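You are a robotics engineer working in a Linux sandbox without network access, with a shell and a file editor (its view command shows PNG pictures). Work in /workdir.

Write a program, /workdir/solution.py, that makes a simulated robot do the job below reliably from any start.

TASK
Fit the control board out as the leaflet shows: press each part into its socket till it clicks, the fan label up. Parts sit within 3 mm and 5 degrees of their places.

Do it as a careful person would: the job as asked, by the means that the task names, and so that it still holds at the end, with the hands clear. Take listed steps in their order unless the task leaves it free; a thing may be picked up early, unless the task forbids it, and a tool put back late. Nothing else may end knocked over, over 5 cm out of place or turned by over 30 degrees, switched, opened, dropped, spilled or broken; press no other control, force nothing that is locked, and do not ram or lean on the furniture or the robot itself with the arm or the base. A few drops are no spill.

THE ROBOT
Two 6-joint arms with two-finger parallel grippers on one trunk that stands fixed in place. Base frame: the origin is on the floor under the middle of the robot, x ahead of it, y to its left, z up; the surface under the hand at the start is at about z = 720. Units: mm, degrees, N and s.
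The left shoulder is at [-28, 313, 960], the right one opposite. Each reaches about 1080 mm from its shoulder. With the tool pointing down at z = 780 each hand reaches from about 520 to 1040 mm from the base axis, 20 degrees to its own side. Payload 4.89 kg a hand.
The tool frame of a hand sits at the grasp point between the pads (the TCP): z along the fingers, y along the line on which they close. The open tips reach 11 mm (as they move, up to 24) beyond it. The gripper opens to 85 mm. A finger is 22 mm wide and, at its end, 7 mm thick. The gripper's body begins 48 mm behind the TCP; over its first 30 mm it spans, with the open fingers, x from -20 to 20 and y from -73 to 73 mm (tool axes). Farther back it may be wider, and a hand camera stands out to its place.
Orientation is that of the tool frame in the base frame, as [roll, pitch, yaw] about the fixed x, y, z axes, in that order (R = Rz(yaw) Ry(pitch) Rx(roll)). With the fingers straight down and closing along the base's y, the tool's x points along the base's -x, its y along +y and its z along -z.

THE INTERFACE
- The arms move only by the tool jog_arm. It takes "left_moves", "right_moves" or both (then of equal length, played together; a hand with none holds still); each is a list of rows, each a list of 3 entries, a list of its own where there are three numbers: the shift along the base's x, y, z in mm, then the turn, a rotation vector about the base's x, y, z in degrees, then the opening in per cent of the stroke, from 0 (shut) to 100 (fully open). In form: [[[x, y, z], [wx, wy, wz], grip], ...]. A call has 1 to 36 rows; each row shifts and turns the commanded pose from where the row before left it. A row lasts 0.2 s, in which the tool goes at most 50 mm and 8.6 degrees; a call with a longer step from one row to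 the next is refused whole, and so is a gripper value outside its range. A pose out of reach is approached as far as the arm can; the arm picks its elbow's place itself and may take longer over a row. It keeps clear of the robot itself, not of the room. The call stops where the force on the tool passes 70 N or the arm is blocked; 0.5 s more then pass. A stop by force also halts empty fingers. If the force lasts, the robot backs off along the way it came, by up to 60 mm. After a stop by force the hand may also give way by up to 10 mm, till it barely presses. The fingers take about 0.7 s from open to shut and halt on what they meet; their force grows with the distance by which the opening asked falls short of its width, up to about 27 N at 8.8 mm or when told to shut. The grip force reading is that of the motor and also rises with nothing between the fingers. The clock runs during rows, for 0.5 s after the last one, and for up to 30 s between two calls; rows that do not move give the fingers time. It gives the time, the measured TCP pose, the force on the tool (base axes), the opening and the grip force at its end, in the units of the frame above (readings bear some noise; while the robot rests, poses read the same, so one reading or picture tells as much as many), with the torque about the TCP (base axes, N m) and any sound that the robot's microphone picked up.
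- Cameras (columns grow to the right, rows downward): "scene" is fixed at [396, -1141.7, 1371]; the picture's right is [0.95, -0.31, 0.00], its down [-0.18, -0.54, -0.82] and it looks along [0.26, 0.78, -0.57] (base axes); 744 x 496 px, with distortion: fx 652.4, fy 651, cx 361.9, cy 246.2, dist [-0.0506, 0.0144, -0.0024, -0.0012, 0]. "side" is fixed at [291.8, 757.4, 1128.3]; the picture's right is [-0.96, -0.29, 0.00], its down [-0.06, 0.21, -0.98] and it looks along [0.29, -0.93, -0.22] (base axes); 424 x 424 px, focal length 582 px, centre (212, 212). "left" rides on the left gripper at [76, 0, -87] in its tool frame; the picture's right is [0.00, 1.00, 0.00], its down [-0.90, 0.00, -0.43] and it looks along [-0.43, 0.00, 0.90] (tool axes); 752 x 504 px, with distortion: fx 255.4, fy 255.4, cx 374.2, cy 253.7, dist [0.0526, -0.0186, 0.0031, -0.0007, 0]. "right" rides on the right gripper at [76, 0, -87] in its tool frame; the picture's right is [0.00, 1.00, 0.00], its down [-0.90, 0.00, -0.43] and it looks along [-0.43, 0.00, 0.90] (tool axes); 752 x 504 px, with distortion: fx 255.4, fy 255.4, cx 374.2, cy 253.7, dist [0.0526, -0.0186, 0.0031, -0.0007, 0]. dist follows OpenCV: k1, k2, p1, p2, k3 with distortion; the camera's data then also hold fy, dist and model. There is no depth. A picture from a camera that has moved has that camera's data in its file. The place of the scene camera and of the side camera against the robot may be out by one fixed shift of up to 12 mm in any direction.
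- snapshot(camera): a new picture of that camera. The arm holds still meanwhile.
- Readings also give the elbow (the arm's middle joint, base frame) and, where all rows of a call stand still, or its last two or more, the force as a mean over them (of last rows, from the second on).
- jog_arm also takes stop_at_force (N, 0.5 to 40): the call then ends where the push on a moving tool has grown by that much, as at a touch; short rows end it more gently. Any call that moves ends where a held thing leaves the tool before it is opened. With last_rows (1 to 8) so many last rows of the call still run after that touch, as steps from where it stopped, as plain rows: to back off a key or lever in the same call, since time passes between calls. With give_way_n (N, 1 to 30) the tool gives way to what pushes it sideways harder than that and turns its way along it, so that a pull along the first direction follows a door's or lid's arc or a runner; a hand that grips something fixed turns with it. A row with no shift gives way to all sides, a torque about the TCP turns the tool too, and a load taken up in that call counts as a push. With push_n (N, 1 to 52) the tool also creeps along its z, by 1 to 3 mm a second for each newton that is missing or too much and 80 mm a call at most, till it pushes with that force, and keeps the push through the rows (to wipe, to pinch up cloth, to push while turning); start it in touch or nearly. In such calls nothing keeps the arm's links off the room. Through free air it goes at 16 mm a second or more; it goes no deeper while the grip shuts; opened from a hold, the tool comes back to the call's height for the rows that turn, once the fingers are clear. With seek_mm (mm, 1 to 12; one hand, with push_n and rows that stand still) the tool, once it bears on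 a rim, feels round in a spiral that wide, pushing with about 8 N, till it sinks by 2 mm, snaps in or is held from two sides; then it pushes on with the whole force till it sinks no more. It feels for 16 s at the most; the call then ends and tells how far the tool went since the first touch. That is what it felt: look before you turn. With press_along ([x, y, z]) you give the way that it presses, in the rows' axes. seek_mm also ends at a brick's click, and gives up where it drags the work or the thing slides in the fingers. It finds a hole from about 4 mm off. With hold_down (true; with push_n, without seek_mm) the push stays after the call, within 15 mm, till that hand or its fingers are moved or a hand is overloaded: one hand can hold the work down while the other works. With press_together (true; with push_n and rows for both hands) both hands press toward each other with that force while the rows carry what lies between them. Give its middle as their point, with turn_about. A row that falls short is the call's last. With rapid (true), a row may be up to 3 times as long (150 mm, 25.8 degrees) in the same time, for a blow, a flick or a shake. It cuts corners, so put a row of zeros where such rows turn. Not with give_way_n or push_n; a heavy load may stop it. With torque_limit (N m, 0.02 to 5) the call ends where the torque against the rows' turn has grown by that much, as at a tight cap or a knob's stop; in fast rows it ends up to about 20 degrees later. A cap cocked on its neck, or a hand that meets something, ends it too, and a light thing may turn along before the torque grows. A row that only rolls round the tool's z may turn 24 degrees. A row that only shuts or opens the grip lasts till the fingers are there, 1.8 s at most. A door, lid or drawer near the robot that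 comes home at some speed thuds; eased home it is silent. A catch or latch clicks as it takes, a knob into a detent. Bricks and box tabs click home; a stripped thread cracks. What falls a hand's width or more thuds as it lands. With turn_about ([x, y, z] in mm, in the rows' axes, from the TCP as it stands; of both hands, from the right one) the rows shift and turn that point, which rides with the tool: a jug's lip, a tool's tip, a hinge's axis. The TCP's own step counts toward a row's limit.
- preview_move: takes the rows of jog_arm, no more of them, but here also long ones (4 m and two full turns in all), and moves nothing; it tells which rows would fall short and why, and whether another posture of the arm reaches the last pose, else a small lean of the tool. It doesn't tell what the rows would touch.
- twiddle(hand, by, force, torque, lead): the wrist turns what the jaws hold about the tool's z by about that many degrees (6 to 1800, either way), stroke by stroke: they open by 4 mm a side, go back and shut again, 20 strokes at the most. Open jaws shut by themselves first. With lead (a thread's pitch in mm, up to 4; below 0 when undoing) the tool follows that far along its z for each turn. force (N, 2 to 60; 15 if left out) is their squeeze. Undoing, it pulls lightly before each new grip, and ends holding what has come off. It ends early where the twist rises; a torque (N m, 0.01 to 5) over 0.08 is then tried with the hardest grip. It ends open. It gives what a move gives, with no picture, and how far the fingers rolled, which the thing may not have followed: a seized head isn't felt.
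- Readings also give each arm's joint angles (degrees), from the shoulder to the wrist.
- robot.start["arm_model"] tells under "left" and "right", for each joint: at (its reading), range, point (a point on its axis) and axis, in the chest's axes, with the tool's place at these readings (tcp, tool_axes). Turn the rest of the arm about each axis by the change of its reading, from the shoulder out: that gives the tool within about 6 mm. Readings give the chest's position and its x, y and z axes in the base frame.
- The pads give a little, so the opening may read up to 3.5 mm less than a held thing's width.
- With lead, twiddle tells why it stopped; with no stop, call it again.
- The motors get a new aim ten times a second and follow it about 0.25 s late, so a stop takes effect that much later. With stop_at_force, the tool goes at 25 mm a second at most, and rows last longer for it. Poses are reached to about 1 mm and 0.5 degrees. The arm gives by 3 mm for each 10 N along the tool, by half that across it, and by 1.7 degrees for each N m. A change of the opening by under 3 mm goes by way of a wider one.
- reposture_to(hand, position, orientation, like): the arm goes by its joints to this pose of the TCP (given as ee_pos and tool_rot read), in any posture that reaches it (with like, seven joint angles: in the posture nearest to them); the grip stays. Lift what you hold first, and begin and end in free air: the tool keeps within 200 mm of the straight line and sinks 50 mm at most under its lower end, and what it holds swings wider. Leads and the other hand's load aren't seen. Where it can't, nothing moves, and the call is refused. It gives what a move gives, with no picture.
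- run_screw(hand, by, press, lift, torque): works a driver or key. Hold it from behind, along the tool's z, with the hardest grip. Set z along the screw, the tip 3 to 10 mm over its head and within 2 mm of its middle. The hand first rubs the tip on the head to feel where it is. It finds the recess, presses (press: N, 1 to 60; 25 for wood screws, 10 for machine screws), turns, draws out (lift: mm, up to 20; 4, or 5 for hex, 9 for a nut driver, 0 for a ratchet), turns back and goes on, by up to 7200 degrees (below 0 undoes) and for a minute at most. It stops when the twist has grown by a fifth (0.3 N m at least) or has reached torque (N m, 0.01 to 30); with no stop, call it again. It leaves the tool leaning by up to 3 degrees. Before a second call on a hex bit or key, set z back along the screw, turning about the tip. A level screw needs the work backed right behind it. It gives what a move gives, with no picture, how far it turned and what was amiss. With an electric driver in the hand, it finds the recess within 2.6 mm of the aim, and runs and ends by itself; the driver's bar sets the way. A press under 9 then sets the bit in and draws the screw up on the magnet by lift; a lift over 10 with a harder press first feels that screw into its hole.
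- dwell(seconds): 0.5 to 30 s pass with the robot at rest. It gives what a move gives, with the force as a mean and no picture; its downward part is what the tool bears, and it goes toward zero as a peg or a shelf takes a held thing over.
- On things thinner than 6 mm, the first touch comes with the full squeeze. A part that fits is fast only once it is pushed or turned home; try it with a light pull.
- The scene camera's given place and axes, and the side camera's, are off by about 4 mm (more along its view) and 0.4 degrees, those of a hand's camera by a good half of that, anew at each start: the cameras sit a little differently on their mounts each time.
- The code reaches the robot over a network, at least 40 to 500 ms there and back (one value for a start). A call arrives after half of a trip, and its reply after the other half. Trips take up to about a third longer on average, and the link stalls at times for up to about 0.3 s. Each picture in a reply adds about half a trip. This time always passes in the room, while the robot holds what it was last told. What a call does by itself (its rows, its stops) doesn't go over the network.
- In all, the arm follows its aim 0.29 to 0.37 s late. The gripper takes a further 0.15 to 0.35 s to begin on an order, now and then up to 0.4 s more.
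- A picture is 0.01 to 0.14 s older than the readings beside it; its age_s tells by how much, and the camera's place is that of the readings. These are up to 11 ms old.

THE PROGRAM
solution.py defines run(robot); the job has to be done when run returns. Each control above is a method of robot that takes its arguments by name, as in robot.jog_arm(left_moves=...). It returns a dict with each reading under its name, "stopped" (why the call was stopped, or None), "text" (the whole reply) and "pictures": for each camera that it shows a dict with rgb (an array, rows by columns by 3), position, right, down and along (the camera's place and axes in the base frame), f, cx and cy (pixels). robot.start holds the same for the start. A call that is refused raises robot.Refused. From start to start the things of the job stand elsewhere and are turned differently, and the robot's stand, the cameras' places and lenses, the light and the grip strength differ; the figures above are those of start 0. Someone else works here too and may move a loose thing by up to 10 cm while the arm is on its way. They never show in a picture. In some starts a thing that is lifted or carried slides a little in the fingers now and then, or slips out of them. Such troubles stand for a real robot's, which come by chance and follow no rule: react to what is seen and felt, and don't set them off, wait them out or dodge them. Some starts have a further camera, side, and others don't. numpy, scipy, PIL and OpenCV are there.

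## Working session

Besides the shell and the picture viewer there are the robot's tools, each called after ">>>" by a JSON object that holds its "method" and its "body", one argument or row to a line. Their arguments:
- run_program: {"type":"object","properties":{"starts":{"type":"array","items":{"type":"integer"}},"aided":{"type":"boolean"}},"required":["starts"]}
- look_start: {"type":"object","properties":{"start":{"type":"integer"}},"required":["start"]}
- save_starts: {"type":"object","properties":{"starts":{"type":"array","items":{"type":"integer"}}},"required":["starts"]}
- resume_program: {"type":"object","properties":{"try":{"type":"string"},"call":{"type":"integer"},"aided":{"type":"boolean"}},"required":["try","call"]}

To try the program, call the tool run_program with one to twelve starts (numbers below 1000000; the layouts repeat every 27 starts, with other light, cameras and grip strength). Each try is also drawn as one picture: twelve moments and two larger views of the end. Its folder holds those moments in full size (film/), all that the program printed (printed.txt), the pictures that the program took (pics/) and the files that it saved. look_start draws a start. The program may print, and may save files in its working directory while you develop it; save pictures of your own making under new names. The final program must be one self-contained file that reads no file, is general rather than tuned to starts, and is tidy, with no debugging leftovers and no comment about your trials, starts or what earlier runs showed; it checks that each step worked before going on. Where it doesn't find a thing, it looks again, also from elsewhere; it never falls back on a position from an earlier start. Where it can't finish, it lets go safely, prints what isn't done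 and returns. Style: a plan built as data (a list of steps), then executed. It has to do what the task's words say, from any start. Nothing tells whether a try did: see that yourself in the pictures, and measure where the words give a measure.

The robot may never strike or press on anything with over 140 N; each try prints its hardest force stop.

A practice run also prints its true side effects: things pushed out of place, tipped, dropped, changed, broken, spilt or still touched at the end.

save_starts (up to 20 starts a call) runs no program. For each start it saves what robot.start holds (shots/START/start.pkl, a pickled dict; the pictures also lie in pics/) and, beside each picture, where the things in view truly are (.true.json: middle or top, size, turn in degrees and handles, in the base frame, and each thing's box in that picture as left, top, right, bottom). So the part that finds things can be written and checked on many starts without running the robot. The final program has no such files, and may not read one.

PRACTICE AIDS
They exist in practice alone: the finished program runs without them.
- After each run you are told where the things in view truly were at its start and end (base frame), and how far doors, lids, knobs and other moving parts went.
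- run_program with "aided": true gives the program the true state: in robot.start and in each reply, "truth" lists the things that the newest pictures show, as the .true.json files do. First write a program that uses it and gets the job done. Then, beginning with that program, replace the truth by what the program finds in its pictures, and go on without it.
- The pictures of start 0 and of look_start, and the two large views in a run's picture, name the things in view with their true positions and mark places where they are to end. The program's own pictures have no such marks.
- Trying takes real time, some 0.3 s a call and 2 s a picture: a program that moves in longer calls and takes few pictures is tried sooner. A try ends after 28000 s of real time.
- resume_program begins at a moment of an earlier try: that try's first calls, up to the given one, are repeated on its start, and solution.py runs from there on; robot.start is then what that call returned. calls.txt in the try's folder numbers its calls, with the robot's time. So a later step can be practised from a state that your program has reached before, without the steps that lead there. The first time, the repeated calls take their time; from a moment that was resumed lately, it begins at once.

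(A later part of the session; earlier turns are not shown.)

View /workdir/pics/t.png

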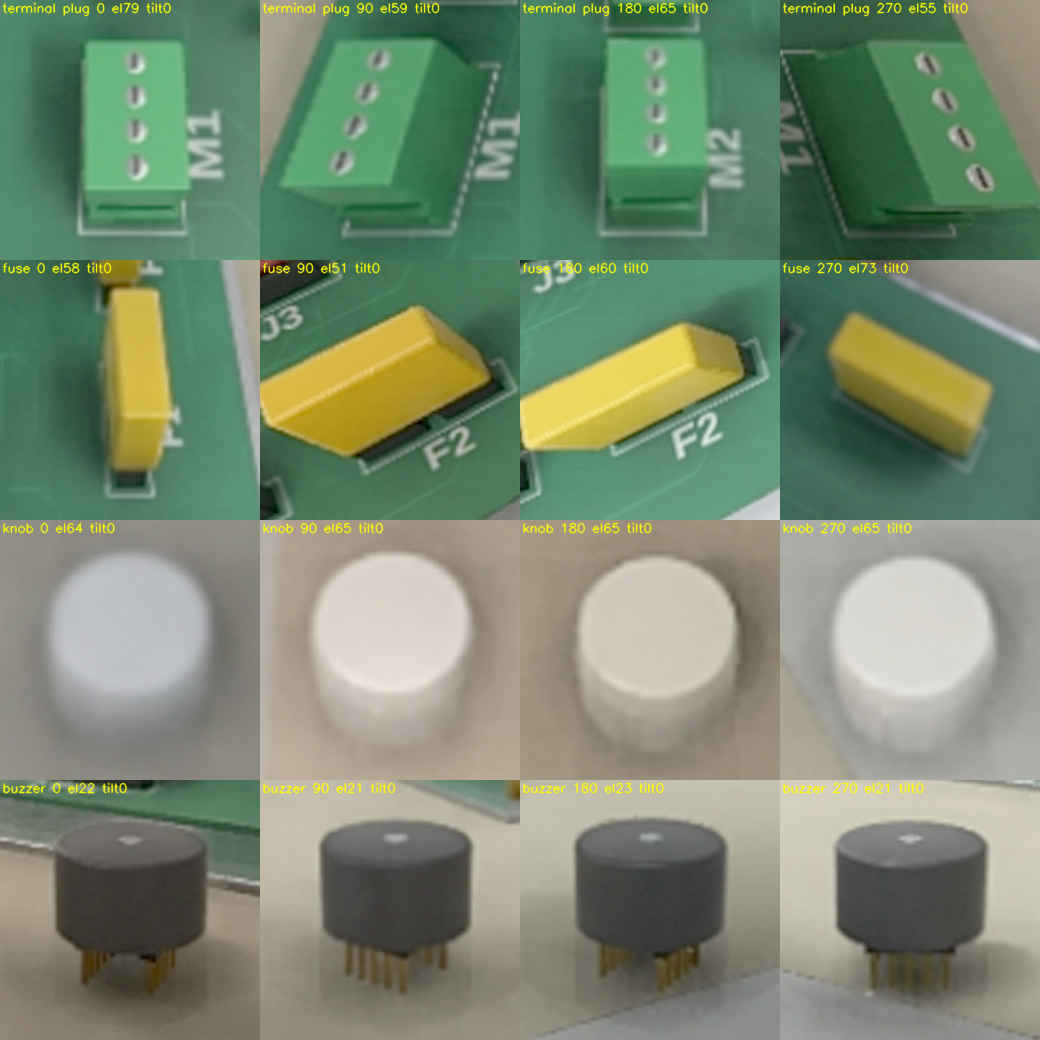

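```bash
cd /workdir; ls; ls dev dev/src; wc -l dev/src/*; cat dev/build.sh; cat dev/src/10_base* dev/src/15_shape* dev/src/20_data* dev/src/30_hand*
```

```text
dev
mont.py
pics
runs
shots
solution.py
start0
survey.py
dev:
ba.py
ba0.pkl
ba1.pkl
ba2.py
base.py
build.sh
cal.pkl
cal0.pkl
cam.py
chaos.sh
cols.pkl
crops.py
e1.py
e2.py
e3.py
e4.py
e5.py
e6.py
e7.py
e8.py
e9.py
ed.py
f1.py
f2.py
f3.py
f4.py
f5.py
f6.py
f7.py
f8.py
f9.py
f9k.py
g1.py
g10.py
g11.py
g12.py
g13.py
g2.py
g3.py
g4.py
g5.py
g6.py
g7.py
g8.py
g9.py
h1.py
h2.py
harness.py
holds.py
lib.py
mon.sh
notes.sh
rect.py
runstat.py
show.py
src
src_v1
src_v2
sum.sh
t_chaos.py
t_drop.py
t_hand.py
t_press.py
t_prev.py
t_stop.py
t_survey.py
t_x.py
truth.py

dev/src:
10_base.py
15_shape.py
20_data.py
30_hand.py
40_view.py
50_board.py
60_match.py
65_find.py
70_grip.py
80_bench.py
90_job.py
  115 dev/src/10_base.py
  125 dev/src/15_shape.py
  129 dev/src/20_data.py
  161 dev/src/30_hand.py
  130 dev/src/40_view.py
  104 dev/src/50_board.py
  111 dev/src/60_match.py
  136 dev/src/65_find.py
  137 dev/src/70_grip.py
  248 dev/src/80_bench.py
  342 dev/src/90_job.py
 1738 total
#!/bin/sh
cd /workdir/dev && cat src/*.py "$@" harness.py > ../solution.py && python3 -c "import ast;ast.parse(open('/workdir/solution.py').read())"
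"""Fit out the control board: find each part with the hand camera and press it into its socket.

Lengths are in mm, angles in degrees, forces in N. A pose is a 4 x 4 matrix. The board's frame
lies in the middle of its top face, x along its lettering and y toward the leaflet. A part's
frame lies in the middle of its foot, x along its lettering and z up as it sits in its socket.
"""
from contextlib import suppress
from copy import copy
from dataclasses import dataclass
from functools import cached_property, lru_cache
from heapq import heapify, heappop, heappush
from itertools import product

import cv2
import numpy as np
from scipy.optimize import least_squares
from scipy.spatial import ConvexHull
from scipy.spatial.transform import Rotation

TABLE = 720.0
BOARD_TOP = TABLE + 12.0
X, Y, Z = np.eye(3)


class Setback(Exception):
    """Something did not go as planned, and another try may mend it."""


class Failed(Exception):
    """A step that cannot be done."""


# ------------------------------------------------------------------ geometry

def turn(vector):
    return Rotation.from_rotvec(vector, degrees=True).as_matrix()


def turn_vector(matrix):
    return Rotation.from_matrix(matrix[:3, :3]).as_rotvec(degrees=True)


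def pose(position=(0, 0, 0), axes=np.eye(3)):
    matrix = np.eye(4)
    matrix[:3, :3], matrix[:3, 3] = axes, position
    return matrix


def upright(x, y, z, yaw=0.0):
    return pose((x, y, z), turn(yaw * Z))


def shifted(matrix, shift):
    return pose(matrix[:3, 3] + shift, matrix[:3, :3])


def transform(matrix, points):
    return np.asarray(points, float) @ matrix[:3, :3].T + matrix[:3, 3]


def inverse(matrix):
    return np.linalg.inv(matrix)


def unit(vectors):
    return vectors / (np.linalg.norm(vectors, axis=-1, keepdims=True) + 1e-9)


def wrap(angle):
    return (angle + 180) % 360 - 180


def bearing(vector):
    return np.degrees(np.arctan2(vector[1], vector[0]))


def angle_between(a, b):
    return np.degrees(np.arccos(np.clip(unit(a) @ unit(b), -1, 1)))


def swing(a, b):
    """The shortest turn, as a vector, that takes direction a to direction b."""
    return unit(np.cross(a, b)) * angle_between(a, b)


def distance(a, b):
    return np.linalg.norm(a[:3, 3] - b[:3, 3])


def angle_from(a, b):
    return np.linalg.norm(turn_vector(a[:3, :3] @ b[:3, :3].T))


def steps(low, high, pitch):
    return np.linspace(low, high, int(np.ceil((high - low) / pitch)) + 1)


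def box_points(low, high, pitch):
    """Points on the surface of a box."""
    points = np.array(list(product(*(steps(a, b, pitch) for a, b in zip(low, high)))))
    return points[np.any(np.isclose(points, low) | np.isclose(points, high), axis=1)]


def box(low, high, frame=np.eye(4)):
    """A box between two corners in a frame, as the pose of its middle and its half sizes."""
    return frame @ pose(np.add(low, high) / 2), np.subtract(high, low) / 2


def gaps(points, boxes):
    """How far each point is from the nearest box; below zero inside."""
    frames, halves = map(np.array, zip(*boxes))
    beyond = np.abs((points - frames[:, None, :3, 3]) @ frames[:, :3, :3]) - halves[:, None]
    return (np.linalg.norm(np.maximum(beyond, 0), axis=-1) + np.minimum(beyond.max(-1), 0)).min(0)


# ------------------------------------------------------------------ shapes

@dataclass
class Solid:
    """An upright convex prism of one colour."""
    outline: np.ndarray
    low: float
    high: float
    colour: str

    @cached_property
    def sides(self):
        runs = np.roll(self.outline, -1, 0) - self.outline
        return np.c_[unit(runs[:, ::-1] * (1, -1)), np.zeros(len(runs))]

    @cached_property
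    def planes(self):
        offsets = (self.sides[:, :2] * self.outline).sum(1)
        return np.r_[self.sides, [Z, -Z]], np.r_[offsets, self.high, -self.low]

    @cached_property
    def corners(self):
        return np.array([(x, y, z) for z in (self.low, self.high) for x, y in self.outline])

    def holds(self, points):
        normals, offsets = self.planes
        return (points @ normals.T < offsets).all(-1)

    def blocks(self, points, directions):
        """For each direction and point: does the ray from the point meet this solid?"""
        normals, offsets = self.planes
        speed = (directions @ normals.T + 1e-6)[:, None].astype(np.float32)
        times = (offsets - points @ normals.T).astype(np.float32) / speed
        enter = np.where(speed < 0, times, 0).max(-1)
        return np.maximum(enter, 0) < np.where(speed > 0, times, np.inf).min(-1)

    def faces(self, pitch):
        """Points spread over the surface, each with its normal and its share of the area."""
        def cells(low, high):
            borders = steps(low, high, pitch)
            return (borders[1:] + borders[:-1]) / 2, borders[1] - borders[0]

        (xs, wide), (ys, deep) = (cells(*span) for span in zip(self.outline.min(0), self.outline.max(0)))
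        for x, y in product(xs, ys):
            if self.holds(np.array([x, y, (self.low + self.high) / 2])):
                yield (x, y, self.high), Z, wide * deep
                yield (x, y, self.low), -Z, wide * deep
        zs, tall = cells(self.low, self.high)
        for a, b, side in zip(self.outline, np.roll(self.outline, -1, 0), self.sides):
            runs, long = cells(0, np.linalg.norm(b - a))
            for run, z in product(runs, zs if tall > 0.5 else []):
                yield (*(a + run * unit(b - a)), z), side, long * tall

    def edges(self, pitch):
        """Points along the edges, each with the normals of its two faces and its share of the length."""
        def line(a, b, one, other):
            count = int(np.ceil(np.linalg.norm(b - a) / pitch))
            for share in (np.arange(count) + 0.5) / count:
                yield a + share * (b - a), one, other, np.linalg.norm(b - a) / count

        lower, upper = np.split(self.corners, 2)
        for k, side in enumerate(self.sides):
            following = (k + 1) % len(self.sides)
            yield from line(upper[k], upper[following], Z, side)
            if self.high - self.low > 0.5:
                yield from line(lower[k], lower[following], -Z, side)
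                yield from line(lower[k], upper[k], self.sides[k - 1], side)


def block(xs, ys, zs, colour):
    """A box; a single number in place of a span stands for that width about the middle."""
    (left, right), (front, back) = (np.multiply(s, (-0.5, 0.5)) if np.isscalar(s) else s for s in (xs, ys))
    return Solid(np.array([(left, front), (right, front), (right, back), (left, back)], float), *zs, colour)


def drum(radius, zs, colour, middle=(0, 0)):
    angles = np.linspace(0, 2 * np.pi, 24 if radius > 5 else 8, endpoint=False)
    return Solid(middle + radius * np.c_[np.cos(angles), np.sin(angles)], *zs, colour)


def spread(count):
    """Directions spread evenly over the sphere."""
    height, angle = np.linspace(1, -1, 2 * count + 1)[1::2], 2.39996 * np.arange(count)
    return np.c_[np.sqrt(1 - height ** 2)[:, None] * np.c_[np.cos(angle), np.sin(angle)], height]


SIGHT_LINES = spread(500)


class Shape:
    """Sample points on the faces and edges of some solids, and from where each can be seen."""

    def __init__(self, solids):
        faces = [(*face, solid.colour) for solid in solids for face in solid.faces(3.5)]
        edges = [edge for solid in solids if solid.colour != "gold" for edge in solid.edges(3.0)]
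        faces = [f for f in faces if not any(s.holds(f[0] + 0.05 * f[1]) for s in solids)]
        edges = [e for e in edges if not any(s.holds(e[0] + 0.05 * (e[1] + e[2])) for s in solids)]
        self.points, self.normals, self.areas, self.colours = map(np.array, zip(*faces))
        self.edges, self.one, self.other, self.lengths = map(np.array, zip(*edges))
        self.tangents = unit(np.cross(self.one, self.other))
        self.sharp = (self.one * self.other).sum(1) < 0.5
        self.corners = np.concatenate([solid.corners for solid in solids])
        self.middle = (self.corners.min(0) + self.corners.max(0)) / 2
        self.radius = np.linalg.norm(self.corners - self.middle, axis=1).max()
        lifted = np.r_[self.points + 0.1 * self.normals, self.edges + 0.1 * (self.one + self.other)]
        hidden = np.any([solid.blocks(lifted, SIGHT_LINES) for solid in solids], 0)
        self.face_seen, self.edge_seen = np.split(~hidden, [len(self.points)], 1)

    def weights(self, eyes):
        """How much each face point and each edge point shows from eyes given in the shape's frame."""
        toward = unit(eyes - self.middle)
        nearest = (toward @ SIGHT_LINES.T).argmax(1)

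        def facing(normals, points):
            heights = eyes @ normals.T - (normals * points).sum(1)
            return heights / np.linalg.norm(eyes - self.middle, axis=1)[:, None]

        faces = np.maximum(facing(self.normals, self.points), 0) * self.areas * self.face_seen[nearest]
        one, other = facing(self.one, self.edges), facing(self.other, self.edges)
        border = (one > 0) != (other > 0)
        crease = (np.minimum(one, other) > 0) & self.sharp
        shortening = np.sqrt(np.maximum(1 - (toward @ self.tangents.T) ** 2, 0))
        return faces, (border + 0.4 * crease) * self.lengths * shortening * self.edge_seen[nearest]


# ------------------------------------------------------------------ the parts and the board

@dataclass(eq=False)
class Kind:
    """One kind of part."""
    name: str
    solids: list
    colours: tuple
    marks: tuple = ()
    fold: int = 1
    lying: float = 0.0
    pins: tuple = ()
    jaws: tuple = (0, 90, 180, 270)

    @cached_property
    def pieces(self):
        """The body and its rows of pins, each on a black strip."""
        layers = [(1.2, (5.7, self.solids[0].low), "black"), (0.4, (0, 5.7), "gold")]
        return self.solids + [block(length, (y - half, y + half), zs, colour)
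                              for (length, y), (half, zs, colour) in product(self.pins, layers)]

    @cached_property
    def shape(self):
        return Shape(self.pieces)

    @property
    def corners(self):
        return self.shape.corners

    @property
    def usual(self):
        """The axes of such a part as it is laid out on the table."""
        return turn(self.lying * X)

    @cached_property
    def rests(self):
        """The ways in which it may rest on the table: its axes, and the angle that it takes to topple it."""
        volumes = [cv2.contourArea(s.outline.astype(np.float32)) * (s.high - s.low) for s in self.solids]
        weight = np.average([s.corners.mean(0) for s in self.solids], 0, volumes)
        planes = np.unique(ConvexHull(self.corners).equations.round(4), axis=0)
        downs, heights = planes[:, :3], -planes[:, 3] - planes[:, :3] @ weight
        cosines = np.clip(downs @ downs.T, -1, 1)
        to_edge = (heights - cosines * heights[:, None]) / (np.sqrt(1 - cosines ** 2) + 1e-9)
        margins = np.degrees(np.arctan2(np.where(cosines < 0.999, to_edge, np.inf).min(1), heights))
        apart = (lambda a, b: abs(a[2] - b[2]) > 0.3) if self.round else (lambda a, b: a @ b < 0.9)
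        rests = []
        for k in np.argsort(-margins):
            if margins[k] > -4 and all(apart(axes[2], -downs[k]) for axes, _ in rests):
                rests.append((turn(swing(downs[k] + 1e-6 * Y, -Z)), margins[k]))
        return rests

    @cached_property
    def surface(self):
        return [np.array(column) for column in zip(*(face for solid in self.solids for face in solid.faces(1.3)))]

    @property
    def round(self):
        return len(self.solids[0].outline) > 4


PLATE = (8.2, 9.6)
CONTROLLER = Kind("controller", [block(50, 26, PLATE, "blue"), block((-11.5, 14.5), 20, (9.6, 19), "grey"),
                                 block((-25.5, -13.5), 12, (9.6, 18), "grey"),
                                 block((16.5, 22.5), 8, (9.6, 12), "black")], ("blue",), pins=[(40, -10.2), (30, 10.2)])
DRIVER = Kind("motor driver", [block(24, 22, PLATE, "red"), block(20, 13, (9.6, 12.5), "red"),
                               *[block((x - 0.7, x + 0.7), 13, (12.5, 23), "red") for x in np.linspace(-9.3, 9.3, 6)],
                               drum(1.7, (9.6, 11), "grey", (-8.5, -8.5))], ("red",),
              marks=[("", (-10.2, -6.8), (-10.2, -6.8), 11)], pins=[(21, -7.6), (13, 7.6)])
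RELAY = Kind("relay", [block(24, 19, (8.4, 25), "blue")], ("blue",),
             marks=[("12 V", (-6, 6), (1.2, 5.6), 25), ("10 A", (-6, 6), (-5.3, -0.9), 25)],
             pins=[(17, -6), (10, 6)])
PLUG = Kind("terminal plug", [block(22, 16, (7.5, 22), "green"), block(19.5, 10, (0, 7.5), "green")], ("green",), fold=2)
FUSE = Kind("fuse", [block(28.5, 9, (8, 28), "yellow"), block((-12, -3.5), 1.2, (0, 8), "grey"),
                     block((3.5, 12), 1.2, (0, 8), "grey")], ("yellow",), fold=2, lying=90)
DISPLAY = Kind("display", [block(44, 30, PLATE, "blue"), block(42, 24, (9.6, 19), "black")], ("black", "blue"),
               marks=[("J1 J2 J3", (-14.5, 14.5), (0.7, 5.2), 19)], pins=[(31, -11), (15, 11)])
RADIO = Kind("radio", [block(24, 20, PLATE, "purple"), block(18, 16, (9.6, 19), "purple")], ("purple",),
             marks=[("RF", (-5, 5), (-2.8, 3), 19)], pins=[(18, -6), (10, 6)])
BUZZER = Kind("buzzer", [drum(11, (8.2, 21), "black"), drum(1.7, (21, 21.1), "grey")], ("black",), fold=2,
              pins=[(10, -5.1), (10, 5.1)], jaws=np.arange(11.25, 360, 22.5))
KNOB = Kind("knob", [drum(9.8, (0, 17), "white"), drum(3.2, (-0.1, 0), "black")], ("white",), fold=12,
            jaws=np.arange(0, 360, 30))
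FAN = Kind("fan", [block(50, 50, (0, 14), "black"), drum(8, (14, 14.1), "white")], ("black",), fold=4)

BOARD_MIDDLE, BOARD_HALF = np.array([-6.0, 0.0]), np.array([125.0, 80.0])
OUTLINES = [(-104, 56, 25.6, 20.9), (-62, 56, 25.6, 20.9), (-10, 54, 27.8, 17.8), (30, 54, 27.8, 17.8),
            (70, 54, 27.8, 17.8), (-84, 4, 45.8, 28.9), (-10, 6, 28.1, 24.3), (30, 6, 28.1, 24.3),
            (70, 6, 28.1, 24.3), (104, 8, 20.3, 19.0), (-94, -48, 38.2, 30.9), (-2, -50, 25.6, 20.8),
            (44, -50, 31.8, 8.9), (90, -50, 31.8, 8.9)]


POSTS = [(30 + x, 6 + y) for x, y in product((-20, 20), repeat=2)]
SLOT_TOP, SHAFT_TOP, POST_TOP = 8.0, 19.0, 39.0

# The board with all that stands on it, and the things round it, as boxes in the board's frame.
BOARD_BOXES = [box((-137, -86, -12), (125, 86, -8)), box((-131, -80, -8), (119, 80, 0)),
               box((-50, -56, 0), (-38, -44, 7)), box((-47, -53, 0), (-41, -47, SHAFT_TOP)),
               *[box((x - 2.5, y - 2.5, 0), (x + 2.5, y + 2.5, POST_TOP)) for x, y in POSTS],
               *[box((x - w / 2, y - d / 2, 0), (x + w / 2, y + d / 2, SLOT_TOP)) for x, y, w, d in OUTLINES]]
FLOOR = [box((-131, -80, -99), (119, 80, 0)), box((-999, -999, -99), (999, 999, TABLE - BOARD_TOP))]
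LEAFLET_SLOPE = pose((0, 149, -12), turn(-30 * X))
LEAFLETS = [box((-218, 0, 0), (207, 200, 320), LEAFLET_SLOPE), box((-820, 0, 0), (-388, 200, 320), LEAFLET_SLOPE)]
NEIGHBOURS = [box((-212, 60, -12), (-162, 123, 0)), box((-447, -88, -12), (-354, 4, 13)),
              box((-400, -147, -12), (-370, -115, 13)), box((-372, 60, -12), (-346, 95, 8)),
              box((-700, 35, -12), (-402, 150, 120)), box((-700, -220, -12), (-470, 35, 120)), *LEAFLETS]


@dataclass
class Step:
    """One part to fit: where its foot ends up on the board, how high the way in begins, and what it covers."""
    socket: str
    kind: Kind
    place: tuple
    entry: float = SLOT_TOP
    covers: str = ""


PLAN = [Step("MCU", CONTROLLER, (-84, 4, 1.5)),
        Step("J1", DRIVER, (-10, 6, 1.5)), Step("J2", DRIVER, (30, 6, 1.5)), Step("J3", DRIVER, (70, 6, 1.5)),
        Step("K1", RELAY, (-104, 56, 1.2)), Step("K2", RELAY, (-62, 56, 1.2)),
        Step("M1", PLUG, (-10, 54, 0.3)), Step("M2", PLUG, (30, 54, 0.3)), Step("M3", PLUG, (70, 54, 0.3)),
        Step("F1", FUSE, (44, -50, 0.5)), Step("F2", FUSE, (90, -50, 0.5)),
        Step("LCD", DISPLAY, (-94, -48, 1.0)),
        Step("RF", RADIO, (-2, -50, 1.0)),
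        Step("BZ", BUZZER, (104, 8, 1.5)),
        Step("the shaft", KNOB, (-44, -50, 7.5), SHAFT_TOP),
        Step("the posts", FAN, (30, 6, 30), POST_TOP, covers="J2")]


# ------------------------------------------------------------------ the hand and the arm

STROKE = 85.0
DOWN = np.diag([-1.0, 1.0, -1.0])
CAMERA_PLACE = (76, 0, -87)
PALM = (-20, -68, -95), (20, 68, -53)
SHOULDER = np.array([60.0, -420.0, 960.0])
WRIST_LENGTH, WRIST_LINK, WRIST_OFFSET, ARM_LENGTH = 242.0, 100.0, 133.0, 812.0


def tool_axes(yaw, tilt=0.0):
    """The tool pointing down, or tilted toward the bearing yaw, with its camera trailing."""
    return turn(yaw * Z) @ turn(-tilt * Y) @ DOWN


def tip_reach(opening):
    """How far the finger tips stand out beyond the tool's centre."""
    return min(24.0, np.sqrt(57.15 ** 2 - (opening / 2 - 4.9) ** 2) - 32.0)


def finger_boxes(opening):
    """Each finger with its links, as the corners of boxes in the tool's frame."""
    half, tip = opening / 2, tip_reach(opening)
    finger = [((-11, half, tip - 38), (11, half + 7.5, tip)),
              ((-8, half + 7, tip - 38), (8, half + 12.5, tip - 9)),
              ((-14, half - 1, tip - 45), (14, half + 22, tip - 35)),
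              ((-19, half - 1, tip - 58), (19, half + 32, tip - 43)),
              ((-19, half - 1, tip - 78), (19, half / 2 + 50, tip - 58))]
    return finger + [((a[0], -b[1], a[2]), (b[0], -a[1], b[2])) for a, b in finger]


@lru_cache(maxsize=None)
def hand_points(opening):
    """Points on the hand in the tool's frame, and the room that each needs round it."""
    pieces = [(*corners, pitch, room) for corners, (pitch, room)
              in zip(finger_boxes(opening), [(5.5, 0), (7, 0), (12, 1), (14, 2), (20, 2)] * 2)]
    pieces += [(*PALM, 23, 3),
               ((62, -17, -125), (98, 17, -83), 14, 5), ((-58, -25, -135), (-30, 25, -82), 18, 5)]
    points = [box_points(low, high, pitch) for low, high, pitch, _ in pieces]
    rooms = [np.full(len(p), piece[3]) for p, piece in zip(points, pieces)]
    column = np.outer(steps(-WRIST_LENGTH, -115, 20), Z)
    return np.concatenate(points + [column]), np.concatenate(rooms + [np.full(len(column), 50)])


def arm_posture(tool):
    """The shoulder's pan, the wrist's roll and points along the wrist, from the hand to the forearm."""
    wrist = transform(tool, (0, 0, -WRIST_LENGTH))
    out = wrist - SHOULDER
    pan = bearing(out) - np.degrees(np.arcsin(min(1, WRIST_OFFSET / np.hypot(*out[:2]))))
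    across = turn(pan * Z) @ Y
    link = unit(np.cross(tool[:3, 2], across))
    roll = np.degrees(np.arctan2(link @ tool[:3, 1], -link @ tool[:3, 0]))
    shares = np.array([(0, 0), (0.5, 0), (1, 0), (1, 0.5), (1, 1)])
    return pan, roll, wrist - shares @ [WRIST_LINK * link, WRIST_OFFSET * across]


def reachable(tool):
    _, roll, (wrist, *_, forearm) = arm_posture(tool)
    return (wrist[0] > 290 and np.hypot(*(wrist - SHOULDER)[:2]) > 290 and abs(roll) < 170
            and 170 < np.linalg.norm(forearm - SHOULDER) < ARM_LENGTH)


def height_over_table(tool, opening):
    points, rooms = hand_points(round(opening))
    return (points @ tool[2, :3] - rooms).min() + tool[2, 3] - TABLE


def clearance(tool, opening, boxes):
    """The least gap between the hand or the wrist and the table or the boxes; -1 out of reach."""
    if not reachable(tool):
        return -1.0
    points, rooms = hand_points(round(opening))
    joints = arm_posture(tool)[2]
    points, rooms = np.r_[transform(tool, points), joints], np.r_[rooms, np.full(len(joints), 80)]
    near = [(frame, half) for frame, half in boxes
            if np.linalg.norm(frame[:3, 3] - tool[:3, 3]) < 170 + 1.5 * np.linalg.norm(half)]
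    free = np.minimum(gaps(points, near), points[:, 2] - TABLE) if near else points[:, 2] - TABLE
    return (free - rooms).min()


def tilt_of(tool):
    return angle_between(tool[:3, 2], -Z)


def backed(tool, length):
    return tool @ pose(-length * Z)


def lean_and_yaw(tool):
    """A tool's orientation as a lean from straight down and a yaw within the wrist's range."""
    lean = swing(-Z, tool[:3, 2])
    yaw = bearing((turn(-lean) @ tool[:3, :3] @ DOWN)[:, 0])
    pan, roll = arm_posture(tool)[:2]
    return np.r_[lean, pan - roll + wrap(yaw - pan + roll)]


def way(start, end, pace):
    """The poses of a straight move that eases in and out."""
    a, b = lean_and_yaw(start), lean_and_yaw(end)
    length = max(distance(start, end) / pace, np.linalg.norm(b - a) / 6.5, 1e-3)
    count = int(np.ceil(length)) + (2 if length > 1 else 0)
    weights = np.minimum(np.minimum(np.arange(1, count + 1), np.arange(count, 0, -1)) / 2.5, 1)
    poses = []
    for share in np.cumsum(weights) / weights.sum():
        angles = a + share * (b - a)
        poses.append(pose(start[:3, 3] + share * (end - start)[:3, 3],
                          turn(angles[:3]) @ tool_axes(angles[3])))
    return poses


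class Arm:
    """One arm: its newest readings and its moves."""

    def __init__(self, robot, side):
        self.robot, self.side, self.reading = robot, side, robot.start
        self.opening, self.clicks = STROKE, 0

    @property
    def tool(self):
        angles = self.reading[self.side + "_tool_rot"]
        return pose(self.reading[self.side + "_ee_pos"],
                    Rotation.from_euler("xyz", angles, degrees=True).as_matrix())

    @property
    def width(self):
        return self.reading[self.side + "_grip_width"]

    def follow(self, poses, rest=1, **options):
        """Go through the poses, one a row. Tells whether the move ran to its end."""
        grip = float(np.clip(100 * self.opening / STROKE, 0, 100))
        poses = [self.tool] + poses
        rows = [[(b - a)[:3, 3].tolist(), turn_vector(b @ inverse(a)).tolist(), grip]
                for a, b in zip(poses, poses[1:])] + [[[0, 0, 0], [0, 0, 0], grip]] * rest
        for first in range(0, len(rows), 36):
            moves = {self.side + "_moves": rows[first:first + 36]}
            try:
                self.reading = self.robot.jog_arm(**moves, **options)
            except self.robot.Refused as refusal:
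                raise Setback(f"a move was refused ({refusal})") from refusal
            self.clicks += "snap" in self.reading["text"].partition("heard:")[2]
            if self.reading["stopped"]:
                return False
        return True

    def move(self, *goals, pace=45.0, rest=1, **options):
        starts = (self.tool,) + goals
        poses = [p for a, b in zip(starts, goals) for p in way(a, b, pace)]
        return self.follow(poses, rest, **options)

    def settle(self, goal):
        """Work off what a move has left over sideways."""
        for _ in range(3):
            off = (goal - self.tool)[:3, 3] * (1, 1, 0)
            if np.linalg.norm(off) > 0.8:
                self.follow([shifted(self.tool, 0.6 * off)], rest=0)

    def set_opening(self, opening):
        self.opening = opening
        self.follow([], rest=3)
```

```bash
cd /workdir; cat dev/src/40_view* dev/src/50_board* dev/src/60_match*
```

```text
# ------------------------------------------------------------------ pictures

HUES = {"red": (0, 12, 0.6), "purple": (63, 14, 0.45), "blue": (120, 9, 0.42),
        "green": (215, 6, 0.5), "yellow": (281, 9, 0.7)}
COLOURS = [*HUES, "black", "grey", "white", "gold"]


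def ramp(values, zero, one):
    return np.clip((values - zero) / (one - zero), 0, 1)


def sample(image, pixels):
    """An image's values between its pixels."""
    flat = np.asarray(pixels, np.float32).reshape(-1, 2)
    padded = np.zeros((-(-len(flat) // 1024) * 1024, 2), np.float32)
    padded[:len(flat)] = flat
    values = cv2.remap(image, padded.reshape(-1, 1024, 2), None, cv2.INTER_LINEAR)
    return values.reshape((-1,) + image.shape[2:])[:len(flat)].reshape(pixels.shape[:-1] + image.shape[2:])


def camera_pose(picture):
    left, _, right = np.linalg.svd([picture["right"], picture["down"], picture["along"]])
    return pose(picture["position"], (left @ right).T)


class View:
    """A picture of the hand camera, with the hand as it stood."""

    def __init__(self, picture, tool, opening, mount, grey, screens):
        self.rgb, self.tool, self.opening, self.grey = picture["rgb"], tool, opening, grey
        self.given, self.screens = camera_pose(picture), screens
        self.focal = np.array([picture["f"], picture.get("fy", picture["f"])])
        self.centre = np.array([picture["cx"], picture["cy"]])
        self.distortion = np.array(picture.get("dist", np.zeros(5)), float)
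        self.remount(mount)

    def remount(self, mount):
        """Correct the camera's given place by a shift and a turn in its own axes."""
        self.camera = self.given @ pose(mount[:3], turn(mount[3:]))
        self.eye = self.camera[:3, 3]

    def project(self, points):
        local = (points - self.eye) @ self.camera[:3, :3]
        x, y = (np.clip(local[..., k] / np.maximum(local[..., 2], 1), -1.7, 1.7) for k in (0, 1))
        k1, k2, p1, p2, k3 = self.distortion
        r2 = np.minimum(x * x + y * y, 3.4)
        gain = 1 + r2 * (k1 + r2 * (k2 + r2 * k3))
        return self.centre + self.focal * np.stack([x * gain + 2 * p1 * x * y + p2 * (r2 + 2 * x * x),
                                                    y * gain + 2 * p2 * x * y + p1 * (r2 + 2 * y * y)], -1)

    def scale(self, point):
        """Pixels per mm at a point."""
        return self.focal[0] / max((point - self.eye) @ self.camera[:3, 2], 1)

    def rectify(self, image, frame, half, pitch):
        """The image as laid onto the xy plane of a frame, and the points that its pixels show."""
        xs, ys = (np.arange(-h, h + pitch / 2, pitch) for h in half)
        points = transform(frame, np.stack(np.meshgrid(xs, ys, [0]), -1)[:, :, 0])
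        return sample(image, self.project(points)), points

    @property
    @lru_cache(maxsize=1)
    def rays(self):
        """The directions, in the camera's axes, of the picture's pixels taken two by two."""
        rows, columns = np.mgrid[:self.rgb.shape[0]:2, :self.rgb.shape[1]:2] + 0.5
        distorted = (np.dstack([columns, rows]) - self.centre) / self.focal
        flat = cv2.undistortPoints(distorted.reshape(-1, 1, 2), np.eye(3), self.distortion)
        return np.float32([*flat[:, 0].T.reshape(2, *rows.shape), np.ones_like(rows)])

    def clear_of(self, boxes):
        """1 where none of some boxes stands between the camera and the table, else 0."""
        table = (self.eye[2] - TABLE) / np.maximum(-np.tensordot(self.camera[2, :3], self.rays, 1), 1e-3)
        clear = np.ones(table.shape, np.uint8)
        for frame, half in boxes:
            local = inverse(frame) @ self.camera
            speed = np.tensordot(local[:3, :3], self.rays, 1) + 1e-9
            times = [(wall - local[:3, 3])[:, None, None] / speed for wall in (-half, half)]
            enter, leave = np.minimum(*times).max(0), np.maximum(*times).min(0)
            clear[np.maximum(enter, 0) < np.minimum(leave, table)] = 0
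        clear = cv2.resize(clear, self.rgb.shape[1::-1], interpolation=cv2.INTER_NEAREST)
        return cv2.erode(clear, np.ones((3, 3), np.uint8))

    @cached_property
    def free(self):
        """1 where the picture shows the bench, 0 where the hand or a screen is in the way."""
        hand = [box(*corners, self.tool) for corners in finger_boxes(self.opening) + [PALM]]
        return np.pad(self.clear_of(hand + self.screens)[4:-4, 4:-4], 4).astype(np.float32)

    def without(self, parts):
        """This view less the patches of colour that some parts account for."""
        likeness, view = self.likeness.copy(), copy(self)
        view.likeness = likeness
        for colour in {colour for part in parts for colour in part.kind.colours}:
            bodies = [part.body for part in parts if colour in part.kind.colours]
            likeness[COLOURS.index(colour)] *= self.clear_of(bodies)
        return view

    @property
    @lru_cache(maxsize=3)
    def colour(self):
        """The picture as shares of the table's grey, which takes out the colour cast."""
        return (cv2.GaussianBlur(self.rgb.astype(np.float32), (0, 0), 0.5) + 4) / np.float32(self.grey)

    @cached_property
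    def likeness(self):
        """For each name in COLOURS, how well each pixel fits it, from 0 to 255."""
        red, green, blue = np.moveaxis(np.log(self.colour), -1, 0)
        light = np.maximum(np.maximum(red, green), blue)
        strength, hue = np.hypot(red - green, blue - green), np.degrees(np.arctan2(blue - green, red - green))
        around = np.log((cv2.medianBlur(self.rgb.max(-1), 61) + 4.0) / max(self.grey))
        maps = {name: ramp(strength, 0.3 * full, full) * ramp(np.abs(wrap(hue - middle)), 2.5 * width, width)
                for name, (middle, width, full) in HUES.items()}
        maps["black"] = ramp(light, -0.45, -0.85) * ramp(strength, 0.5, 0.25)
        maps["grey"] = ramp(light, -1.0, -0.6) * ramp(strength, 0.25, 0.1)
        maps["white"] = ramp(light - around, 0.02, 0.15) * ramp(strength, 0.16, 0.09)
        warmth = np.minimum(red, green) - blue
        glints = ramp(cv2.morphologyEx(warmth, cv2.MORPH_TOPHAT, np.ones((13, 13), np.uint8)), 0.06, 0.2)
        maps["gold"] = cv2.dilate(glints * ramp(warmth, 0.08, 0.22), np.ones((3, 3), np.uint8))
        return np.array([255 * maps[name] for name in COLOURS]).astype(np.uint8)

    @lru_cache(maxsize=14)
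    def contrast(self, blur):
        """The products xx, xy and yy of the picture's slopes, as means over its colours."""
        if blur:
            return cv2.GaussianBlur(self.contrast(0), (0, 0), blur)
        image = np.log(self.colour + 0.08)
        dx, dy = (cv2.Scharr(image, -1, k, 1 - k, scale=1 / 32) for k in (1, 0))
        return np.stack([(dx * dx).mean(-1), (dx * dy).mean(-1), (dy * dy).mean(-1)], -1)


# ------------------------------------------------------------------ finding the board

def outline_points():
    """Points on the white outlines printed round the sockets, and the lines' directions."""
    points, directions = [], []
    for x, y, width, depth in OUTLINES:
        for side in (-0.5, 0.5):
            for share in np.linspace(-0.4, 0.4, int(width / 2)):
                points.append((x + share * width, y + side * depth, 0))
                directions.append(X)
            for share in np.linspace(-0.4, 0.4, int(depth / 2)):
                points.append((x + side * width, y + share * depth, 0))
                directions.append(Y)
    return np.array(points), np.array(directions)


OUTLINE_POINTS, OUTLINE_DIRECTIONS = outline_points()


def spot_board(view):
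    """The rough pose of the green plate of the board's size, or None."""
    red, green, blue = np.moveaxis(cv2.GaussianBlur(view.rgb, (0, 0), 0.8) + 4.0, -1, 0)
    is_green = ((green > 1.25 * red) & (green > 1.1 * blue)) * view.free
    plan, points = view.rectify(is_green, upright(700, -400, BOARD_TOP), (500, 600), 2)
    plan = cv2.morphologyEx((plan > 0.5).astype(np.uint8), cv2.MORPH_CLOSE, np.ones((5, 5), np.uint8))
    contours = cv2.findContours(plan, cv2.RETR_EXTERNAL, cv2.CHAIN_APPROX_SIMPLE)[0]
    cv2.drawContours(plan, contours, -1, 1, cv2.FILLED)
    best, board = 0.6, None
    grid = np.stack(np.meshgrid(*[np.arange(-180, 181, 2.0)] * 2), -1)
    for yaw in np.arange(-150, -29, 2.0):
        outside = (np.abs(grid @ turn(yaw * Z)[:2, :2] - BOARD_MIDDLE) - BOARD_HALF).max(-1)
        inner, rim = outside < 0, (outside > 0) & (outside < 16)
        match = cv2.filter2D(plan.astype(np.float32), -1, inner / inner.sum() - 1.5 * rim / rim.sum())
        _, value, _, (column, row) = cv2.minMaxLoc(match)
        if value > best:
            best, board = value, upright(*points[row, column], yaw)
    return board


def table_grey(view, board):
    """The colour of the bare table in front of the mat and beside it."""
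    spots = [(x, y, TABLE - BOARD_TOP) for x, y in product(range(-200, 400, 15), range(-300, 150, 15))
             if x > 275 or y < -225]
    pixels = view.project(transform(board, spots))
    return np.median(sample(view.rgb, pixels[sample(view.free, pixels) > 0.99]), 0) + 4


def find_outlines(view, board, reach):
    """Which outline points show within some pixels of their place, where, and the lines' normals."""
    points = transform(board, OUTLINE_POINTS)
    pixels = view.project(points)
    along = unit(view.project(transform(board, OUTLINE_POINTS + 0.2 * OUTLINE_DIRECTIONS)) - pixels)
    normal = along[:, ::-1] * (1, -1)
    offsets = np.arange(-reach - 2, reach + 2.01, 0.25)
    lines = pixels[:, None] + offsets[:, None] * normal[:, None]
    red = np.ascontiguousarray(view.colour[..., 0])
    profile = np.log(sum(sample(red, lines + k * along[:, None]) for k in (-1, 0, 1)) + 1e-3)
    ridge = profile[:, 8:-8] - np.maximum(profile[:, :-16], profile[:, 16:])
    peak = (2 * profile[:, 8:-8] - profile[:, :-16] - profile[:, 16:] - 9 * (ridge < 0.15)).argmax(1)
    seen = ((ridge[np.arange(len(peak)), peak] > 0.2) & (peak > 0) & (peak < ridge.shape[1] - 1)
            & (sample(view.free, pixels) > 0.99))
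    return seen, (pixels + offsets[8:-8][peak, None] * normal)[seen], normal[seen]


def align_outlines(view, board):
    """The pose near a rough one at which most of the outlines lie on thin white lines."""
    red = np.log(view.colour[..., 0])
    lines = np.clip(cv2.morphologyEx(red, cv2.MORPH_TOPHAT, np.ones((5, 5), np.uint8)), 0, 0.6)
    lines = cv2.GaussianBlur(lines * view.free, (0, 0), 1)
    shifts = np.array(list(product(steps(-12, 12, 1), steps(-12, 12, 1), [0])))
    best, found = -1, board
    for yaw in steps(-4, 4, 0.5):
        turned = board @ upright(0, 0, 0, yaw)
        points = transform(turned, OUTLINE_POINTS[::2]) + shifts[:, None]
        scores = sample(lines, view.project(points)).mean(1)
        if scores.max() > best:
            best, found = scores.max(), shifted(turned, shifts[scores.argmax()])
    return found


def fit_board(views, board, mount):
    """Fit the board's pose and the camera's mount to the outlines in several views.

    Also gives, for each view, the share of the outline points found at their places.
    """
    def apply(x):
        for view in views:
            view.remount(x[3:])
        return board @ upright(x[0], x[1], 0, x[2])

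    def misses(x):
        points = transform(apply(x), OUTLINE_POINTS)
        return [((view.project(points[seen]) - pixels) * normal).sum(1)
                for view, (seen, pixels, normal) in zip(views, found)]

    x, prior = np.r_[0, 0, 0, mount], np.repeat([0.02, 0.2, 1.0], 3)
    found = [find_outlines(view, align_outlines(view, board), 3) for view in views]
    for tolerance, reach in ((1.5, 3), (0.6, 2), (0.3, 2), (0.3, 2)):
        x = least_squares(lambda x: np.concatenate(misses(x) + [prior * x]), x,
                          loss="cauchy", f_scale=tolerance).x
        found = [find_outlines(view, apply(x), reach) for view in views]
    return apply(x), x[3:], [(np.abs(miss) < 0.6).sum() / len(OUTLINE_POINTS) for miss in misses(x)]


# ------------------------------------------------------------------ matching a part to pictures

def draw(weights, count):
    """For each row of weights, so many indices, spread in proportion to the weights."""
    sums = np.cumsum(weights + 1e-9, 1)
    rows = np.arange(len(weights))[:, None]
    picks = np.searchsorted((sums / sums[:, -1:] + rows).ravel(), (np.arange(count) + 0.5) / count + rows)
    return picks - rows * weights.shape[1]


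class Probe:
    """The points at which a shape, in each of some poses, is compared with one view."""

    def __init__(self, shape, poses, view, count):
        self.view, self.weight = view, view.scale(poses[0, :3, 3])
        eyes = np.einsum("nji,nj->ni", poses[:, :3, :3], view.eye - poses[:, :3, 3])
        faces, edges = shape.weights(eyes)
        shaded = (shape.colours == "white") & (poses[:, 2, :3] @ shape.normals.T < 0.6)
        colours = np.where(shaded, COLOURS.index("grey"), [COLOURS.index(name) for name in shape.colours])
        for same in (colours == colour for colour in np.unique(colours)):
            faces = np.where(same, faces / np.sqrt((faces * same).sum(1, keepdims=True) + 20), faces)
        face, edge = draw(faces, count), draw(edges, count)
        self.points = np.concatenate([shape.points[face], shape.edges[edge]], 1)
        self.colours = np.take_along_axis(colours, face, 1)
        pixels = self.pixels(poses)
        ahead = view.project(place_all(poses, shape.edges[edge] + 0.2 * shape.tangents[edge]))
        self.along = unit(ahead - pixels[:, count:]).astype(np.float32)[:, None]
        self.free = sample(view.free, pixels)[:, None]

    def pixels(self, poses):
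        return self.view.project(place_all(poses, self.points)).astype(np.float32)

    def scores(self, pixels, blur):
        """The fit of the colours and of the edges, by pose and shift, and how much they count."""
        view, (on_faces, on_edges) = self.view, np.split(pixels, 2, -2)
        height, width = view.free.shape
        on_faces = on_faces + np.stack([0 * self.colours, height * self.colours], -1)[:, None].astype(np.float32)
        colour = sample(view.likeness.reshape(-1, width), on_faces) / np.float32(255)
        xx, xy, yy = np.moveaxis(sample(view.contrast(blur), on_edges), -1, 0)
        dx, dy = np.moveaxis(self.along, -1, 0)
        along = np.maximum(dx * dx * xx + 2 * dx * dy * xy + dy * dy * yy, 0)
        step = np.maximum(np.sqrt(np.maximum(xx + yy - along, 0)) - 1.5 * np.sqrt(along), 0)
        fits = [(value * free).sum(-1) / (free.sum(-1) + 2)
                for value, free in zip((colour, step / (step + 0.05)), np.split(self.free, 2, -1))]
        return *fits, self.weight * self.free.mean(-1)


def place_all(poses, points):
    return points @ poses[:, :3, :3].transpose(0, 2, 1) + poses[:, None, :3, 3]


def combine(results):
    """One score from several views' results: colours and edges both have to fit."""
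    total = sum(share for _, _, share in results) + 0.08
    colour, edges = (sum(result[k] * result[2] for result in results) / total for k in (0, 1))
    return np.sqrt((0.15 + 0.85 * colour) * edges)


def coarse_search(shape, poses, shifts, views, count):
    """The best few of some poses, each at its best shift."""
    middle, scores = transform(poses[0], shape.middle), []
    for batch in np.array_split(poses, 1 + len(poses) * len(shifts) // 8000):
        results = []
        for view in views:
            probe = Probe(shape, batch, view, 40)
            moves = (view.project(middle + shifts) - view.project(middle)).astype(np.float32)
            results.append(probe.scores(probe.pixels(batch)[:, None] + moves[:, None], 1.2))
        scores.append(combine(results))
    scores, best = np.concatenate(scores), []
    for k in np.argsort(-scores.max(1)):
        if all(np.trace(poses[k, :3, :3] @ other[:3, :3].T) < 2.7 for other in best):
            best.append(shifted(poses[k], shifts[scores[k].argmax()]))
            if len(best) == count:
                break
    return best


def refine(shape, start, views, spreads, rounds=7):
    """Improve a pose by trying ever smaller changes. Gives the pose and its score.

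    Each row of spreads is one way in which it may change: a shift and a turn about its middle.
    """
    chance, best = np.random.default_rng(0), start
    for k in range(rounds):
        changes = chance.normal(size=(25 * len(spreads), len(spreads))) @ spreads * 0.62 ** k
        changes = np.r_[changes, -changes]
        probes = [Probe(shape, best[None], view, 100) for view in views]
        tried = changed(best, shape.middle, changes)
        scores = combine([p.scores(p.pixels(tried)[:, None], 1.2 if k < 2 else 0) for p in probes])[:, 0]
        leaders = np.argsort(-scores)[:len(scores) // 16]
        best = changed(best, shape.middle, changes[leaders].mean(0, keepdims=True))[0]
    return best, score(shape, best, views)


def changed(start, middle, changes):
    turns, pivot = turn(changes[:, 3:]), transform(start, middle)
    poses = np.tile(start, (len(changes), 1, 1))
    poses[:, :3, :3] = turns @ start[:3, :3]
    poses[:, :3, 3] = pivot + turns @ (start[:3, 3] - pivot) + changes[:, :3]
    return poses


def score(shape, where, views):
    probes = [Probe(shape, where[None], view, 100) for view in views]
    return combine([p.scores(p.pixels(where[None])[:, None], 0) for p in probes])[0, 0]


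ON_TABLE = np.diag([1.5, 1.5, 0, 0, 0, 5.0])[[0, 1, 5]]
ANY_WAY = np.diag([1.5, 1.5, 1.5, 6.0, 6.0, 6.0])
```

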